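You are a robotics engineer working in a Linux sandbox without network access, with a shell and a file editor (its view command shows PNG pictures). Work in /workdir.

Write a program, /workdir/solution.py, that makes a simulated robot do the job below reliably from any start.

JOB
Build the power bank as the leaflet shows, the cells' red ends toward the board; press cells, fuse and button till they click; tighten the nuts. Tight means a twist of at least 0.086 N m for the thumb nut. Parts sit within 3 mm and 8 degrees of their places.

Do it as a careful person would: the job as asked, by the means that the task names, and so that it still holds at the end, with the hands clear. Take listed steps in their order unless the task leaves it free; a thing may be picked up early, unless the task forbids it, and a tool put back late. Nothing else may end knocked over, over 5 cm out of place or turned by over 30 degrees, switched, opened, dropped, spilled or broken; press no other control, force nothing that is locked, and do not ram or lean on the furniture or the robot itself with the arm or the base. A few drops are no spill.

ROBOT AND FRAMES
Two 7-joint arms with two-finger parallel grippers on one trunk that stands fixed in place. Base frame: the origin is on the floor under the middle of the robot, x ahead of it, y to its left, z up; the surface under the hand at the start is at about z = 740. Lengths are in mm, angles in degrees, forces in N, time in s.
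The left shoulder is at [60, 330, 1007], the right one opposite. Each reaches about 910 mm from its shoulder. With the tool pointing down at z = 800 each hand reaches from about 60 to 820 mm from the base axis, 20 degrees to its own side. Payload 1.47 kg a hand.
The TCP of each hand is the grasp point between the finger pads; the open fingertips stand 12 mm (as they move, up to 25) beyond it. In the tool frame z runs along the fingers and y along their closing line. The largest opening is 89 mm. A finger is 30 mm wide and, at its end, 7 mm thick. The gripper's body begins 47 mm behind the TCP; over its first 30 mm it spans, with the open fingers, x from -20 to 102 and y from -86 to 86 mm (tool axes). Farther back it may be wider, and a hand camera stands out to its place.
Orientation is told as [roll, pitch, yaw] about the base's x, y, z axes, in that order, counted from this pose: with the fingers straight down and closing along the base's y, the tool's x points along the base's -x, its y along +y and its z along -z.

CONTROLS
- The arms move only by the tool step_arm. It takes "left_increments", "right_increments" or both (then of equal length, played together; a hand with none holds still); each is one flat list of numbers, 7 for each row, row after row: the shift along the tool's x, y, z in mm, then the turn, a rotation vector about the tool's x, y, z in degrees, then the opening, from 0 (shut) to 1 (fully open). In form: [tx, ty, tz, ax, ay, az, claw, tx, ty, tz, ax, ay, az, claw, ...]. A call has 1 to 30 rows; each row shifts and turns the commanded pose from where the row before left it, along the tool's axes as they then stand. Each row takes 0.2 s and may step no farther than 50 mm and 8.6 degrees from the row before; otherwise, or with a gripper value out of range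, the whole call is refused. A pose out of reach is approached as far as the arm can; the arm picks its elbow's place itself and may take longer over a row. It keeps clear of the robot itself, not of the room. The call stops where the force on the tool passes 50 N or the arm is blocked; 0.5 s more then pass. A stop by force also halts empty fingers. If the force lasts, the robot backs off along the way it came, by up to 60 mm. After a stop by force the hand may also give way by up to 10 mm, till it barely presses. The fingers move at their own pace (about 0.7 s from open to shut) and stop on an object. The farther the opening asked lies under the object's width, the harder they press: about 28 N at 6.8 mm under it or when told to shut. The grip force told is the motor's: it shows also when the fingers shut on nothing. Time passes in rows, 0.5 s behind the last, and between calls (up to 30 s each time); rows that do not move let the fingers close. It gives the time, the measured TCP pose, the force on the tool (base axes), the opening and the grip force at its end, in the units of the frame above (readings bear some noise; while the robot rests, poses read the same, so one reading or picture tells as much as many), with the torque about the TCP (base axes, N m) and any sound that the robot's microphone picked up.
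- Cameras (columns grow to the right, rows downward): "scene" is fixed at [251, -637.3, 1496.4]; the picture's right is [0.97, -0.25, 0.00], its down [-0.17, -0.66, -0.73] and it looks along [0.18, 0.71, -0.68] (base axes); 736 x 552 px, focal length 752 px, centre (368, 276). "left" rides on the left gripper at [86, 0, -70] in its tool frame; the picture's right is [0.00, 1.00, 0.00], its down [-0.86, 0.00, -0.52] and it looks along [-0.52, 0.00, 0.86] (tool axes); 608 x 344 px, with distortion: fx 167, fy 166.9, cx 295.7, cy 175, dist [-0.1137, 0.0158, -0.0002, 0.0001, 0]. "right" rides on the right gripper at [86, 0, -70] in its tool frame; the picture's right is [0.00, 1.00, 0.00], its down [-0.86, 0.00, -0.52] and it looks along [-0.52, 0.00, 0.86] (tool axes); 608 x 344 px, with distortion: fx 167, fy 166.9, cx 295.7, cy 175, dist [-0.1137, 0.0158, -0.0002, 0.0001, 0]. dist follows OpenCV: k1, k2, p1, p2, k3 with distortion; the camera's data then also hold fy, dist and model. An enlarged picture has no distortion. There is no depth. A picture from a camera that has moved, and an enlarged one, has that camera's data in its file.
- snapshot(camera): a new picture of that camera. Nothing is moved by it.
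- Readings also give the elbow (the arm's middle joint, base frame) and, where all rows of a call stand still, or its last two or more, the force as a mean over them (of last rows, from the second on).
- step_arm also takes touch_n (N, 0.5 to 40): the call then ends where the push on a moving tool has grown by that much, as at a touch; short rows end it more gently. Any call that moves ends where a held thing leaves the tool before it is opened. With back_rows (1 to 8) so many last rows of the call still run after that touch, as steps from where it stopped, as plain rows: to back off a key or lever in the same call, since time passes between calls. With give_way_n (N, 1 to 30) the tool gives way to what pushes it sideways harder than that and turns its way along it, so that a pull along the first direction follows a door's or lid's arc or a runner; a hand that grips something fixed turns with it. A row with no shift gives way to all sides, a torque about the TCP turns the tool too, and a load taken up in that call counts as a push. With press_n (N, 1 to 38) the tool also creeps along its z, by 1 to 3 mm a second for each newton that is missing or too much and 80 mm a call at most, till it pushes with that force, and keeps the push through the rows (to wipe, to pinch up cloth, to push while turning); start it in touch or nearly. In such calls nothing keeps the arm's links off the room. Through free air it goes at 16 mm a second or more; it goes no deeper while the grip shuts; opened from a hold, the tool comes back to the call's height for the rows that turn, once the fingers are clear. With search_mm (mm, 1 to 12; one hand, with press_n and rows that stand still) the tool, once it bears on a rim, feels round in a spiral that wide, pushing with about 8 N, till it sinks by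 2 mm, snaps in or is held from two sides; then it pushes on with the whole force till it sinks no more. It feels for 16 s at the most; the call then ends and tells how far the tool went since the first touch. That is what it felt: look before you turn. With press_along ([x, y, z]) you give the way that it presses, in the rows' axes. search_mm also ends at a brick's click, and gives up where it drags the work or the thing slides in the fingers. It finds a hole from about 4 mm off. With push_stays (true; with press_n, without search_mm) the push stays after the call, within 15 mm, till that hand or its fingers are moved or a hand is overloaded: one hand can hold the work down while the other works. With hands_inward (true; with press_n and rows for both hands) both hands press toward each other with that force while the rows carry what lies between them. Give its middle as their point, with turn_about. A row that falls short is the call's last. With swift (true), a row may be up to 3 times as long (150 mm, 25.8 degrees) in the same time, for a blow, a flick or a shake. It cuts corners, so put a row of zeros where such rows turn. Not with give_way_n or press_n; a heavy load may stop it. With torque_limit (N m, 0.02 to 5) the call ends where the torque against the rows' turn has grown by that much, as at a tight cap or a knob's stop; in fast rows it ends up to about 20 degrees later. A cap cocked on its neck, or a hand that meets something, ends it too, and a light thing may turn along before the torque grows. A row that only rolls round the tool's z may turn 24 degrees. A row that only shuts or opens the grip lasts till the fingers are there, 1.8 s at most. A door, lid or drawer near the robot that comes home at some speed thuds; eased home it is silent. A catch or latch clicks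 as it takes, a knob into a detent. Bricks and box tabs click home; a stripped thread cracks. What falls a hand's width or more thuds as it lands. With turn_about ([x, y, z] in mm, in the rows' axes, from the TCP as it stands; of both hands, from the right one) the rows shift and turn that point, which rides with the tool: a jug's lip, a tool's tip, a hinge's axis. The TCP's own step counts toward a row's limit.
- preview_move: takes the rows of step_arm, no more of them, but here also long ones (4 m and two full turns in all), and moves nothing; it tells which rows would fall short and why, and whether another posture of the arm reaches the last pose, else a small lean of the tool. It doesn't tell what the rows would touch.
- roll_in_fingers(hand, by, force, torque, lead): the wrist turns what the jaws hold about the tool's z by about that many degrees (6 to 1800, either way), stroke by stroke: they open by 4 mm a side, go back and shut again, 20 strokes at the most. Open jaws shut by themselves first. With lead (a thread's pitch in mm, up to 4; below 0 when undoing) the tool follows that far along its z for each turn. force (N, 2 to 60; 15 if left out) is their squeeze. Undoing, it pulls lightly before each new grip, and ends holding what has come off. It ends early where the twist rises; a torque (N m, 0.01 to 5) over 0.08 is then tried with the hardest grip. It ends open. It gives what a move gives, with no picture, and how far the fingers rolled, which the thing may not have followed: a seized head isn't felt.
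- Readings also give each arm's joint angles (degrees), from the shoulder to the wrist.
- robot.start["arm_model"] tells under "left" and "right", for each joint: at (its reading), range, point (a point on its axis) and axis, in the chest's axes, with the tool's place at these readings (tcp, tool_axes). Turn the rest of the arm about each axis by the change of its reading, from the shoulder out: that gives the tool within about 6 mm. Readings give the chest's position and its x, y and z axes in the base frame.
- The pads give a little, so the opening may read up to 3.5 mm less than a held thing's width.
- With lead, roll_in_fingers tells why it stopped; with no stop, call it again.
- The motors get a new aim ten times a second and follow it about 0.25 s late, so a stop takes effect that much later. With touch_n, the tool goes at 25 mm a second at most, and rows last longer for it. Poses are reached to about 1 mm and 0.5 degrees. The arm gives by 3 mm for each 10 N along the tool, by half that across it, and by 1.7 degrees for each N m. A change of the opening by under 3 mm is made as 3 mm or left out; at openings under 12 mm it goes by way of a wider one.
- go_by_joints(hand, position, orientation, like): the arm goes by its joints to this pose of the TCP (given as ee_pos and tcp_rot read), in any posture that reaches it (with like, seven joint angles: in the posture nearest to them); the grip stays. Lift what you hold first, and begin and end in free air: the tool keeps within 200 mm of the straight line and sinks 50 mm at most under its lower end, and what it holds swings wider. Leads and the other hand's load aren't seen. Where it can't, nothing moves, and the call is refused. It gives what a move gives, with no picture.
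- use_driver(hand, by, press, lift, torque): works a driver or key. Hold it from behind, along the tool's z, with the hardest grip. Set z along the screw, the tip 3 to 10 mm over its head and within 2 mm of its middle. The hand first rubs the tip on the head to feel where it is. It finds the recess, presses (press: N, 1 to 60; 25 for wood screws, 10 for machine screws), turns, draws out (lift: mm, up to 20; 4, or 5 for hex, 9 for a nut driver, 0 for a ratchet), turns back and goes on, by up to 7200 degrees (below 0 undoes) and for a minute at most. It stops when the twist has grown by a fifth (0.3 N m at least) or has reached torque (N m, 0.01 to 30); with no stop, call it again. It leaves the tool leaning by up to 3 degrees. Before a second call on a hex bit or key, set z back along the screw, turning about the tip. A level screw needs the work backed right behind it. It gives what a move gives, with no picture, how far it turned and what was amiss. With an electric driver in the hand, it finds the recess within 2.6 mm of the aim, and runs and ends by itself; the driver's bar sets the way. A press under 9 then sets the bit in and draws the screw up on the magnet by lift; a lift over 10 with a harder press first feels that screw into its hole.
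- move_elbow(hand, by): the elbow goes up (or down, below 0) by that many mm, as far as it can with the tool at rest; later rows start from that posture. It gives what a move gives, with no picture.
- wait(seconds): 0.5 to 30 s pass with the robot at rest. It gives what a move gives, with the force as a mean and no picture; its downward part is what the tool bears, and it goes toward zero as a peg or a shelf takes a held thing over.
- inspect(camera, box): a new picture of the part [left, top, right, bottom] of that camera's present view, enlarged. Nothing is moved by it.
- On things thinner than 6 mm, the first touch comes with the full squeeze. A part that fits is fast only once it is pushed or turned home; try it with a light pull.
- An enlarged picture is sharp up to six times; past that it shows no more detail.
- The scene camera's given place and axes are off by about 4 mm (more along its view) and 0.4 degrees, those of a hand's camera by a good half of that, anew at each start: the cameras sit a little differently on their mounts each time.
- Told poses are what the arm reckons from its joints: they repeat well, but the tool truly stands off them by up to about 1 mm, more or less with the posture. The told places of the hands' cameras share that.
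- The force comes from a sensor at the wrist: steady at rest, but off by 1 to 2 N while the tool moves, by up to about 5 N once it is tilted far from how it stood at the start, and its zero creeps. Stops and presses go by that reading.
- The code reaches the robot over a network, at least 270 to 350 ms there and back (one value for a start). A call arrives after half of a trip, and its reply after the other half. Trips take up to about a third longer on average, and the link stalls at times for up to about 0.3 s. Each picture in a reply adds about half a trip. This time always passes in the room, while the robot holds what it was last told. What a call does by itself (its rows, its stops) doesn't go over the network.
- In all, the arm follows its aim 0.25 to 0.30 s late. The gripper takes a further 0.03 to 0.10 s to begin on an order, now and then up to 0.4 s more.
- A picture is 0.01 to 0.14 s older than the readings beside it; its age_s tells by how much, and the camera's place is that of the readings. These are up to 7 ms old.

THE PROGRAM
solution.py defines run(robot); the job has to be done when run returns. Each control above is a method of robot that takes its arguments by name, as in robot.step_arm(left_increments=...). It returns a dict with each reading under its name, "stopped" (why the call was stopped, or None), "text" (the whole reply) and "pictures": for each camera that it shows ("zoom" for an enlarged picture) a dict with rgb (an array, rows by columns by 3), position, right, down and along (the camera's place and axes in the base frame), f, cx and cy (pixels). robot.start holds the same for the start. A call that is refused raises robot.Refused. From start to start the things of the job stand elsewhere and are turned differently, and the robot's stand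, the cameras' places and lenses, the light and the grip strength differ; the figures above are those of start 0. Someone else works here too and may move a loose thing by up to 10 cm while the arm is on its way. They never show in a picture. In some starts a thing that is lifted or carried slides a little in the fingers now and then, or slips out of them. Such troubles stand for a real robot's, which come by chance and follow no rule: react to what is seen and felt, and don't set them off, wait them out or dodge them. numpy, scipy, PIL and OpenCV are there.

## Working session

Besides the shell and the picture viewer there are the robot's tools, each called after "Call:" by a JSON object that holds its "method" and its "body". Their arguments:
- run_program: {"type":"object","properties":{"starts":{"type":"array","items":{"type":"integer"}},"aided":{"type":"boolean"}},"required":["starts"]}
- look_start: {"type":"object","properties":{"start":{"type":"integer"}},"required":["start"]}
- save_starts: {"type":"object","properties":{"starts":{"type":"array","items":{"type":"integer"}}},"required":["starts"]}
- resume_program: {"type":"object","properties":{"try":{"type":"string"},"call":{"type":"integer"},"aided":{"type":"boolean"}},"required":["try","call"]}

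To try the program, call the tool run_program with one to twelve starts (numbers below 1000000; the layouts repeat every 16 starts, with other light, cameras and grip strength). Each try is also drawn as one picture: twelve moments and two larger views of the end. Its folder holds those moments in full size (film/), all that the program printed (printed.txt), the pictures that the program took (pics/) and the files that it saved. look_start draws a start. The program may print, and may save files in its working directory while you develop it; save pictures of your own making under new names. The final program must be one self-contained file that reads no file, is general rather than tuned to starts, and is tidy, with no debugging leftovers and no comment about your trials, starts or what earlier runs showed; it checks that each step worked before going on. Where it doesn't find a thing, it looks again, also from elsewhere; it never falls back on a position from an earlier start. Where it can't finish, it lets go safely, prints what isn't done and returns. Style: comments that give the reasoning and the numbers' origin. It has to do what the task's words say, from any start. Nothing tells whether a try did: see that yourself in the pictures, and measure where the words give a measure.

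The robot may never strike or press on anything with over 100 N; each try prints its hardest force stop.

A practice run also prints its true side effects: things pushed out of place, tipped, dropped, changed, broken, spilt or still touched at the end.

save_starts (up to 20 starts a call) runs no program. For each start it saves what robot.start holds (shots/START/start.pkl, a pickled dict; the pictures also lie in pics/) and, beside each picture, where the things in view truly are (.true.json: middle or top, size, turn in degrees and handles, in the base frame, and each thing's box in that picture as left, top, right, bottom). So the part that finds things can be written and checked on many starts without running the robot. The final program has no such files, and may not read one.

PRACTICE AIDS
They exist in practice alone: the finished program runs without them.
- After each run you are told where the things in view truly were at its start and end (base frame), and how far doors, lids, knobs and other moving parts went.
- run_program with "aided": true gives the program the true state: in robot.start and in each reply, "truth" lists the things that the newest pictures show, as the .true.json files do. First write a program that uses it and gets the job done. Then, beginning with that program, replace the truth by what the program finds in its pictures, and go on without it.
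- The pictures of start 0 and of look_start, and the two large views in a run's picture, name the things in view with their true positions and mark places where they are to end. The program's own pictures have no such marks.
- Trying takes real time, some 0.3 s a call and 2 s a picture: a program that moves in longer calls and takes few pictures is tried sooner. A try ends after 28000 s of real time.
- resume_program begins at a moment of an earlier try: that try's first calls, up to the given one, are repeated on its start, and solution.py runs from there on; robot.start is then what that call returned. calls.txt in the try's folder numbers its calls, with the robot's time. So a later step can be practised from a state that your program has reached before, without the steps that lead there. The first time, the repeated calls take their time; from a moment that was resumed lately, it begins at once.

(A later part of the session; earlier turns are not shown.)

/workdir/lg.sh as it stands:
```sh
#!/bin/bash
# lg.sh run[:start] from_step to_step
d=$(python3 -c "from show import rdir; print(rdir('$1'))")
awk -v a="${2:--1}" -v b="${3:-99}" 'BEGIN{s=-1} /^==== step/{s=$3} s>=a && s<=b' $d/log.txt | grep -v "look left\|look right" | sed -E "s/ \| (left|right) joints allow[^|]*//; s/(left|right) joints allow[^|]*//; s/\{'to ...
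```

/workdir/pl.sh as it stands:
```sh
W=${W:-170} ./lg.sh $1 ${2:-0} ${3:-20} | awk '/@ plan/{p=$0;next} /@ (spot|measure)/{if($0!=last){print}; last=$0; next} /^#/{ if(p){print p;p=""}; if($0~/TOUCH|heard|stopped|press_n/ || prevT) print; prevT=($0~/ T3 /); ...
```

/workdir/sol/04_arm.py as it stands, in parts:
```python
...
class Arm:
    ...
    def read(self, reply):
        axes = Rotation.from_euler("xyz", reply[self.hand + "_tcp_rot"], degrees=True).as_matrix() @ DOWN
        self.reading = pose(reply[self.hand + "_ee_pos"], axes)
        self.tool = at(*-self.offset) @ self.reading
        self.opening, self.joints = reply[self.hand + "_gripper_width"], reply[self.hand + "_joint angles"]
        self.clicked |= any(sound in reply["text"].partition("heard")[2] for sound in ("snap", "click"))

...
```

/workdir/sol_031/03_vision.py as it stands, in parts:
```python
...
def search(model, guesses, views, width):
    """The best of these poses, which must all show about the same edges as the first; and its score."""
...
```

```bash
cd /workdir; grep calibrated runs/033_start32/log.txt; W=150 ./lg.sh 33:32 0 1 | grep -E "^#(88|89|90|91|101|102|103|104|105|123|124|125|126|146|147|148) "; for s in 26 27 28 29 31 32 33 34 36 37 38 39; do echo == $s $(grep calibrated runs/033_start$s/log.txt | awk '{print $3,$4}'); awk '/==== step 1/{exit} /@ plan/{p=$3" "$4" "$6" z"$(NF-2)" "$(NF-1)} / touch_n|touch_n/{t=$0; getline n; if(n~/^#[0-9]+ t[0-9.]+ [lr] 1  /){ if (t~/TOUCH/ && n!~/w (0.0|2[23]\.|4[6-9]\.|[23]\.)/) getline n; match(t,/\[[^]]*\] \[[^]]*\]/); a=substr(t,RSTART,RLENGTH); match(n,/\[[^]]*\]/); b=substr(n,RSTART,RLENGTH); match(n,/F \[[^]]*\] w [0-9.]*/); if (p) print p,"|",a,(t~/TOUCH/?"T":"-"),"|",b,substr(n,RSTART,RLENGTH); p=""}}' runs/033_start$s/log.txt; done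 | cut -c1-190
```

```text
  @ calibrated right 739.6 [0.85 0.9  2.23 0.38 0.16 0.09] [407.33  55.46 739.6   -0.02  -0.     0.01] 
  @ calibrated left 739.7 [-1.96  1.62  0.61  0.23 -0.05 -0.03] [407.71  55.47 739.7   -0.    -0.01  -0.34] 
#88 t216.2 r 1  [320.5 -4.8 821.4] [-0.1 0.0 -127.5] F [0.3 -0.2 -0.1] w 32.9 J3 -1 J7 -1 
#89 t220.1 r 15 T3 [320.3 -4.7 765.9] [-0.1 0.0 -127.5] F [0.1 0.0 -0.3] w 32.9 J3 -0 J7 -2 
#90 t221.4 r 1  [320.3 -4.7 766.0] [-0.1 0.1 -127.5] F [0.1 -0.1 0.0] w 23.5 J3 -0 J7 -1 
#91 t223.1 r 4  [320.2 -4.2 825.8] [-0.1 0.0 -127.5] F [0.1 0.0 -0.3] w 23.5 J3 0 J7 -1 
#102 t249.7 r 1  [297.6 -31.4 819.6] [0.1 -0.6 2.4] F [0.0 0.0 0.0] w 58.1 J3 5 J7 -130 
#103 t253.6 r 15 T3 [299.6 -31.5 764.4] [0.2 -0.7 2.4] F [0.0 -0.2 -0.1] w 58.1 J3 5 J7 -129 
#104 t255.5 r 1  [300.7 -30.8 766.7] [0.3 -1.0 2.3] F [0.0 -1.2 7.8] w 0.0 J3 5 J7 -128 
#105 t258.0 r 1  [300.5 -30.6 766.7] [0.2 -0.9 2.3] F [0.3 0.0 -0.1] w 58.1 J3 5 J7 -129 
#124 t308.9 r 1  [297.6 -19.9 820.6] [0.1 -0.7 0.8] F [0.4 -0.1 -0.2] w 57.6 J3 18 J7 -128 
#125 t312.9 r 15 T3 [298.6 -20.3 764.3] [0.2 -0.8 0.8] F [0.1 -0.5 0.1] w 57.6 J3 16 J7 -123 
#126 t315.0 r 1  [299.4 -19.5 767.0] [0.0 -1.2 0.9] F [0.2 -1.1 7.0] w 0.0 J3 16 J7 -122 
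#146 t364.0 r 1  [317.9 -27.2 820.9] [0.1 -0.5 -88.3] F [0.4 0.0 0.1] w 32.9 J3 26 J7 -41 
#147 t367.9 r 15 T3 [317.6 -27.9 766.5] [0.1 -0.5 -88.4] F [0.2 -0.3 0.4] w 32.9 J3 24 J7 -34 
#148 t369.6 r 1  [318.0 -28.3 767.1] [-0.1 0.0 -88.4] F [0.4 0.3 1.8] w 0.0 J3 24 J7 -35 
== 26 right 739.3 left 739.9
left seat 12.5 z785. ] | [378.6, 85.5, 785.6] [0.0, 0.0, 179.9] - | [378.6, 85.5, 785.7] F [0.3, -0.2, 0.1] w 3.2
left seat 12.5 z-48.82 782.14] | [451.1, -49.3, 782.7] [0.0, 0.0, 103.0] - | [450.9, -49.2, 782.7] F [0.0, -0.3, -0.3] w 3.2
== 27 right 739.5 left 739.8
right seat 12.5 z145.32 784.85] | [328.2, 145.0, 784.5] [0.0, -0.3, 179.9] - | [328.5, 145.0, 784.6] F [-0.7, 0.1, -0.1] w 2.9
left shift 27.2 z776.91] 137.26 | [363.6, 131.0, 776.6] [8.6, -10.2, 137.5] - | [364.4, 130.7, 777.6] F [0.7, 0.1, 0.8] w 0.0
right shift 33.0 z771.26] 147.12 | [384.5, 102.7, 771.3] [7.0, -11.8, 147.2] - | [384.7, 102.8, 771.5] F [-0.6, 0.5, 0.3] w 23.5
left turn 58.0 z-80.09 763.59] | [362.1, -80.0, 762.8] [-0.3, -0.5, 57.4] - | [362.2, -80.0, 763.0] F [0.0, -0.1, 0.6] w 48.7
left turn 58.0 z-137.77 763.25] | [411.3, -137.7, 763.3] [0.1, 0.0, 132.2] - | [411.3, -137.7, 763.2] F [-0.2, -0.1, 0.6] w 48.7
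== 28 right 739.4 left 740.0
right seat 12.5 z785.1 ] | [279.1, 85.1, 784.7] [0.0, 0.1, -179.9] - | [278.9, 85.0, 784.8] F [0.3, 0.3, 0.3] w 3.0
right shift 58.0 z762.86] -171.03 | [473.8, 50.1, 762.6] [-0.2, 0.5, -171.3] - | [473.7, 50.3, 763.1] F [0.4, 0.0, 2.8] w 48.6
left turn 58.0 z177.6 763.44] | [540.2, 176.9, 763.3] [0.2, 0.3, 169.3] - | [540.4, 176.8, 763.7] F [0.5, -0.3, 0.2] w 48.6
== 29 right 739.7 left 740.4
left seat 12.5 z785.7 ] | [428.5, -4.4, 786.4] [0.1, -0.1, -179.8] - | [428.5, -4.3, 786.4] F [-0.1, 0.2, 0.2] w 3.1
left shift 33.0 z772.08] -163.69 | [485.6, 13.9, 772.6] [-3.1, -13.9, -163.5] - | [485.5, 13.9, 772.7] F [-0.2, 0.0, 0.2] w 23.5
left turn 58.0 z-203.91 764.15] | [443.0, -204.6, 764.6] [0.3, -0.9, 7.5] - | [443.1, -205.7, 767.4] F [0.0, -0.2, 5.6] w 0.0
left turn 58.0 z-217.81 763.79] | [446.2, -218.1, 763.5] [0.3, -0.8, 6.8] - | [445.8, -217.9, 764.8] F [-0.9, 0.9, 2.8] w 0.0
left turn 58.0 z-208. 763.52] | [385.5, -208.6, 763.2] [0.0, -1.0, 6.4] - | [385.4, -208.8, 763.8] F [0.0, -0.2, 0.4] w 48.7
== 31 right 739.5 left 739.8
right seat 12.5 z784.9 ] | [278.8, 184.6, 785.1] [0.1, 0.3, -179.7] - | [278.8, 184.6, 785.1] F [-0.1, -0.1, 0.5] w 2.9
left turn 54.6 z47.38 763.27] | [308.9, 47.1, 763.7] [0.0, -0.7, 41.9] - | [311.0, 45.7, 767.0] F [-0.2, -0.3, 0.1] w 0.0
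left turn 58.0 z31.27 763.26] | [325.3, 30.7, 763.2] [-0.2, -0.2, 42.0] - | [325.7, 30.3, 763.7] F [-0.3, -0.3, 2.8] w 48.8
== 32 right 739.6 left 739.7
right seat 12.5 z135.67 785.65] | [278.2, 135.1, 785.9] [0.0, -0.2, 179.8] - | [278.0, 135.1, 785.7] F [0.3, 0.0, -0.1] w 2.9
right shift 33.0 z765.84] -127.5 | [320.3, -4.7, 765.9] [-0.1, 0.0, -127.5] - | [320.3, -4.7, 766.0] F [0.1, -0.1, 0.0] w 23.5
right turn 58.0 z-30.91 763.57] | [299.6, -31.5, 764.4] [0.2, -0.7, 2.4] - | [300.7, -30.8, 766.7] F [0.0, -1.2, 7.8] w 0.0
right turn 58.0 z-19.48 763.32] | [298.6, -20.3, 764.3] [0.2, -0.8, 0.8] - | [299.4, -19.5, 767.0] F [0.2, -1.1, 7.0] w 0.0
right shift 33.0 z765.75] -88.09 | [317.6, -27.9, 766.5] [0.1, -0.5, -88.4] - | [318.0, -28.3, 767.1] F [0.4, 0.3, 1.8] w 0.0
== 33 right 739.1 left 739.0
left seat 12.5 z784.1 ] | [427.1, -94.4, 784.1] [-0.1, -0.2, 179.9] - | [427.2, -94.4, 784.3] F [0.3, -0.1, 0.5] w 2.7
left turn 58.0 z762.9 ] | [464.5, 17.2, 763.1] [0.1, -0.4, 49.4] - | [464.2, 17.3, 762.9] F [0.5, 0.1, 0.4] w 48.9
== 34 right 740.0 left 739.4
left seat 12.5 z85.33 784.43] | [376.9, 85.4, 784.1] [0.1, -0.2, 180.0] - | [377.1, 85.3, 784.2] F [-0.1, -0.4, -0.3] w 2.8
left seat 12.5 z85.01 784.37] | [377.0, 85.0, 784.3] [0.0, 0.0, -179.5] - | [377.1, 84.9, 784.4] F [0.1, 0.0, -0.3] w 2.8
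left shift 54.6 z765.66] -144.5 | [440.7, 45.6, 766.1] [5.1, 4.5, -144.5] - | [441.6, 43.3, 769.3] F [-0.2, -1.2, 4.5] w 0.0
left shift 58.0 z764.68] -150.57 | [438.0, 27.7, 766.2] [5.4, 7.6, -150.5] T | [438.8, 27.0, 769.9] F [0.1, -0.2, 4.1] w 14.8
left shift 54.6 z765.86] -150.8 | [445.1, 34.1, 766.2] [5.3, 7.4, -151.0] - | [445.7, 33.3, 769.5] F [-1.5, 0.6, 5.7] w 0.0
left shift 54.6 z765.83] -153.06 | [446.1, 19.6, 766.4] [5.2, 8.2, -153.1] - | [446.3, 18.8, 769.3] F [-2.9, 0.8, 7.9] w 0.0
left shift 58.0 z764.97] -160.72 | [446.1, 2.1, 766.3] [4.2, 12.3, -160.8] T | [445.2, 2.1, 768.7] F [-0.7, 0.3, 2.1] w 0.0
left shift 54.6 z765.51] -160.57 | [446.8, 4.4, 766.7] [4.5, 11.1, -160.5] - | [446.0, 3.5, 768.9] F [-3.6, 0.7, 7.1] w 0.0
== 36 right 740.0 left 740.2
left seat 12.5 z-5.42 785.42] | [277.8, -5.0, 785.4] [0.1, 0.2, 179.1] - | [277.7, -5.2, 785.5] F [0.0, -0.2, 0.2] w 2.6
right turn 58.0 z-57.55 763.39] | [315.6, -56.9, 762.5] [-0.1, -0.6, -30.7] - | [315.6, -56.6, 763.2] F [-0.8, -0.7, 3.0] w 48.8
right seat 12.5 z35.27 785.41] | [277.1, 35.5, 785.5] [0.1, 0.0, 179.8] - | [277.1, 35.4, 785.4] F [-0.4, -0.1, -0.1] w 2.6
== 37 right 739.7 left 739.8
right seat 12.5 z135.74 784.67] | [277.6, 135.2, 784.8] [-0.1, 0.0, 179.8] - | [277.7, 135.2, 784.9] F [0.5, 0.1, 0.7] w 2.9
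right shift 33.0 z766.13] 165.81 | [340.0, 38.4, 766.5] [0.1, 0.1, 166.0] - | [339.8, 38.4, 767.0] F [0.8, -0.2, 2.4] w 0.0
right shift 33.0 z765.94] 164.22 | [340.1, 55.5, 765.4] [0.0, -0.5, 164.3] - | [340.4, 55.9, 767.1] F [0.6, -0.1, 3.2] w 0.0
right shift 33.0 z765.93] 161.08 | [339.3, 70.5, 766.0] [-0.2, 0.1, 160.8] - | [339.6, 70.7, 767.0] F [0.6, 0.2, 2.8] w 0.0
right shift 29.6 z765.89] 156.56 | [338.4, 68.4, 766.1] [-0.2, -0.2, 156.2] - | [338.5, 68.5, 766.9] F [0.5, -0.2, 2.6] w 0.0
right shift 27.2 z765.98] -177.41 | [328.4, 90.6, 765.6] [0.1, -0.2, -177.6] - | [328.3, 90.3, 767.1] F [0.9, -0.4, 2.8] w 0.0
== 38 right 739.1 left 739.9
left seat 12.5 z84.76 785.07] | [427.7, 84.2, 785.8] [-0.4, 0.0, 179.8] - | [427.9, 84.0, 785.9] F [0.1, -0.5, 0.1] w 2.9
right turn 52.2 z775.65] -9.83 | [503.1, 22.9, 776.1] [10.9, 30.0, -10.0] - | [503.1, 23.8, 775.5] F [1.3, 0.0, -0.4] w 0.0
== 39 right 738.9 left 739.9
left seat 12.5 z84.85 784.97] | [428.4, 84.6, 784.8] [0.0, 0.1, -179.9] - | [428.4, 84.6, 785.0] F [0.3, -0.3, 0.3] w 2.7
left shift 58.0 z763.56] 179.61 | [625.3, 64.1, 764.2] [0.0, -0.1, 179.5] - | [626.2, 64.2, 767.2] F [-0.6, 0.5, 6.0] w 0.0
left shift 58.0 z763.45] 178.47 | [626.7, 50.2, 764.0] [-0.1, 0.3, 178.1] - | [627.8, 50.4, 767.2] F [0.7, 1.5, 5.5] w 0.0
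left shift 58.0 z763.76] 179.91 | [619.6, 37.7, 763.7] [-0.2, 0.5, 179.7] - | [621.0, 38.2, 767.1] F [0.7, 1.2, 5.8] w 0.0
left shift 58.0 z763.73] -178.55 | [622.1, 30.8, 762.9] [0.0, -0.3, -178.3] - | [622.3, 30.6, 763.4] F [0.4, 0.2, 0.3] w 48.8
right turn 58.0 z-190.87 761.95] | [548.0, -191.0, 762.5] [-0.1, -0.8, 81.7] - | [548.2, -191.2, 762.7] F [0.8, 0.3, 1.8] w 48.8
```

```bash
cd /workdir; ./pl.sh 33:38 0 1 | tail -n +9 | grep -v "^#.* w [0-9.]*  $" | head -40;  ./pl.sh 33:33 2 3 | tail -n +6 | grep -v "^#.* w [0-9.]*  $" | head -34
```

```text
  @ SETBACK it slipped out of the fingers 
  @ spot contact plate [502.46  26.9  750.89 105.29  72.8   52.75] 0.73 [d004]
  @ spot contact plate [502.46  26.9  750.89 105.29  72.8   52.75] 0.73 [d005]
  @ plan left shift 11.85 58.0 [512.37  21.02 769.86] 169.78 [d006]
  @ measure [502.45  26.88 751.15 105.49  72.88  52.72] [502.41  26.44 751.15 105.5   72.85  52.7 ] 0.84 0.05 [d007]
  @ plan left shift 11.86 58.0 [512.37  20.51 770.07] 169.82 [d008]
#59 t146.9 l 17 T3 [526.1 12.1 794.6] [-10.5 -29.8 169.5] F [1.4 -1.5 0.9] w 58.1 : TOUCH
  @ SETBACK the fingers met something on the way down 
  @ spot contact plate [501.75  27.27 749.44  94.01  63.06  58.88] 0.53 [d009]
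  @ spot contact plate [501.75  27.27 749.44  94.01  63.06  58.88] 0.53 [d010]
  @ plan left shift 11.73 58.0 [506.65  22.46 770.54] 167.01 [d011]
  @ measure [502.5   26.69 751.23 105.36  72.68  52.72] [502.53  26.64 751.25 105.36  72.68  52.72] 0.66 0.38 [d012]
  @ plan left shift 13.66 54.6 [512.42  20.73 770.21] 169.7 [d013]
  @ measure [502.51  26.74 751.29 105.36  72.79  52.6 ] [502.52  26.55 751.28 105.37  72.75  52.58] 0.79 0.05 [d014]
  @ plan left shift 13.86 54.6 [512.44  20.67 770.24] 169.63 [d015]
#70 t170.3 l 17 T3 [525.8 12.2 795.8] [-10.2 -29.8 169.3] F [1.1 -1.6 0.9] w 54.8 : TOUCH
  @ SETBACK the fingers met something on the way down 
  @ spot contact plate [502.38  26.96 750.72 101.68  69.95  54.71] 0.66 [d016]
  @ spot contact plate [502.38  26.96 750.72 101.68  69.95  54.71] 0.66 [d017]
  @ plan right turn 15.75 54.6 [501.04  23.35 775.19] -11.1 [d018]
  @ spot contact plate [501.77  28.21 751.18 105.94  73.22  52.19] 0.64 [d019]
  @ spot contact plate [501.77  28.21 751.18 105.94  73.22  52.19] 0.64 [d020]
  @ plan right turn 13.3 52.2 [502.61  23.97 775.57] -10.25 [d021]
  @ measure [501.96  28.11 751.29 105.97  72.98  52.95] [501.99  28.09 751.29 105.96  72.99  52.95] 0.79 0.82 [d022]
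  @ plan right turn 13.3 52.2 [502.66  23.66 775.65] -9.83 [d023]
  @ SETBACK the fingers did not close on it as they should 
  @ spot contact plate [501.5   53.69 740.78  69.19  69.44  69.4 ] 0.49 [d024]
  @ spot contact plate [501.5   53.69 740.78  69.19  69.44  69.4 ] 0.49 [d025]
  @ plan right shift 14.61 58.0 [501.51  53.7  762.97] -179.81 [d026]
  @ measure [501.32  53.62 741.11  69.22  69.32  69.31] [501.11  53.6  741.1   69.15  69.4   69.4 ] 0.62 0.7 [d027]
  @ plan right shift 14.01 58.0 [501.1   53.62 763.3 ] -179.82 [d028]
#95 t240.5 r 15 T3 [501.6 53.2 767.0] [0.0 0.0 -179.7] F [0.0 0.4 1.2] w 58.1 : TOUCH
  @ SETBACK the fingers met something on the way down 
  @ spot contact plate [501.63  53.49 740.84  69.39  69.12  69.12] 0.53 [d029]
  @ spot contact plate [501.63  53.49 740.84  69.39  69.12  69.12] 0.53 [d030]
  @ plan right turn 16.29 58.0 [490.63  53.53 763.03] -0.22 [d031]
  @ measure [501.23  53.6  741.02  68.8   69.12  69.63] [501.18  53.62 741.06  68.78  69.06  69.62] 0.63 0.73 [d032]
  @ plan right shift 16.11 54.6 [500.97  53.64 763.25] -179.82 [d033]
  @ measure [501.61  53.65 740.9   69.29  69.17  69.21] [501.63  53.7  740.9   69.24  69.24  69.28] 0.66 0.71 [d034]
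  @ plan right turn 16.29 58.0 [490.61  53.71 763.08] -0.02 [d035]
  @ spot fuse [631.99 -91.12 741.61  70.73  66.98  66.97] 0.52 [d048]
  @ plan left turn 1.53 28.0 [616.02 -90.24 765.05] -3.12 [d049]
  @ measure [631.86 -91.52 742.25  70.61  66.98  67.09] [631.86 -91.53 742.26  70.59  66.99  67.12] 0.75 0.67 [d050]
  @ plan left turn 1.45 28.0 [615.84 -90.7  765.68] -3.0 
INJECTED DROP fuse [611.14 -73.76 739.01]
  @ SETBACK it slipped out of the fingers 
  @ spot fuse [636.83 -88.38 741.21  23.49 114.54 114.51] 0.66 [d051]
  @ spot fuse [636.83 -88.38 741.21  23.49 114.54 114.51] 0.66 [d052]
  @ plan right shift 34.14 23.9 [631.88 -94.66 764.67] -128.19 [d053]
  @ spot fuse [637.02 -88.69 741.67  23.99 114.22 114.22] 0.64 [d054]
  @ spot fuse [637.02 -88.69 741.67  23.99 114.22 114.22] 0.64 [d055]
  @ plan right shift 36.54 23.9 [632.02 -94.93 765.13] -128.71 [d056]
  @ measure [636.92 -88.61 741.53  23.55 114.54 114.51] [636.93 -88.58 741.54  23.51 114.57 114.54] 0.72 0.44 [d057]
  @ plan right shift 4.43 28.0 [621.94 -88.59 764.98] -163.16 [d078]
#144 t347.4 r 15 T3 [633.2 -94.1 783.5] [0.0 0.0 -128.3] F [-0.3 0.5 0.6] w 23.5 : TOUCH
  @ SETBACK the fingers met something on the way down 
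  @ spot fuse [636.99 -88.61 741.42  24.16 114.11 114.11] 0.69 [d079]
  @ spot fuse [636.99 -88.61 741.42  24.16 114.11 114.11] 0.69 [d080]
  @ plan right shift 39.77 22.2 [ 630.51 -103.24  764.87] 66.1 [d081]
  @ measure [636.88 -88.3  742.15  23.15 114.55 114.86] [636.88 -88.27 742.17  23.11 114.55 114.9 ] 0.75 0.68 [d082]
  @ plan right shift 5.03 24.6 [622.71 -83.16 765.61] -162.83 [d103]
#153 t371.1 r 15 T3 [631.7 -103.5 783.6] [-0.2 -0.1 67.2] F [-0.9 -0.4 0.4] w 22.4 : TOUCH
  @ SETBACK the fingers met something on the way down 
  @ spot fuse [636.62 -88.5  741.62  23.82 114.33 114.33] 0.62 [d104]
  @ spot fuse [636.62 -88.5  741.62  23.82 114.33 114.33] 0.62 [d105]
  @ plan left shift 40.42 22.2 [633.4  -95.92 769.12] 66.47 [d106]
  @ spot fuse [636.9  -88.28 741.52  23.26 114.66 114.68] 0.64 [d107]
  @ spot fuse [636.9  -88.28 741.52  23.26 114.66 114.68] 0.64 [d108]
  @ plan left shift 40.12 22.2 [633.77 -95.66 769.04] 67.05 [d109]
  @ measure [637.04 -88.38 741.32  23.57 114.4  114.5 ] [637.04 -88.4  741.31  23.53 114.42 114.53] 0.75 0.69 [d110]
  @ plan left shift 5.53 29.7 [622.92 -83.27 764.77] -178.26 [d131]
#169 t413.5 l 15 T3 [636.1 -92.5 785.9] [-0.2 13.4 66.8] F [0.2 0.2 0.8] w 22.4 : TOUCH
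  @ SETBACK the fingers met something on the way down 
  @ spot fuse [636.72 -88.56 741.28  24.06 114.17 114.18] 0.61 [d132]
```

```bash
cd /workdir; python3 - <<'E'
import re,subprocess,cv2,numpy as np
ims=[]
for s,step in ((38,0),(34,0),(37,0),(33,2)):
    L=open(f'runs/033_start{s}/log.txt').read().split('\n')
    i=[k for k,l in enumerate(L) if 'INJECTED' in l][-1]
    sp=[l for l in L[i:] if '@ measure' in l]; pl=[l for l in L[i:] if '@ plan' in l and '[d' in l]
    k=1 if s==34 else 0
    for l in (sp[k],pl[2*k+1]):
        n=re.search(r'\[d(\d+)\]',l)[1]; im=cv2.imread(f'runs/033_start{s}/d{n}.jpg'); im=cv2.resize(im,(608,344)); cv2.putText(im,str(s),(560,20),0,.7,(0,0,255),2); ims.append(im)
cv2.imwrite('pics/m.png',np.vstack([np.hstack(ims[i:i+2]) for i in range(0,8,2)]))
E
```

```text
(no output)
```

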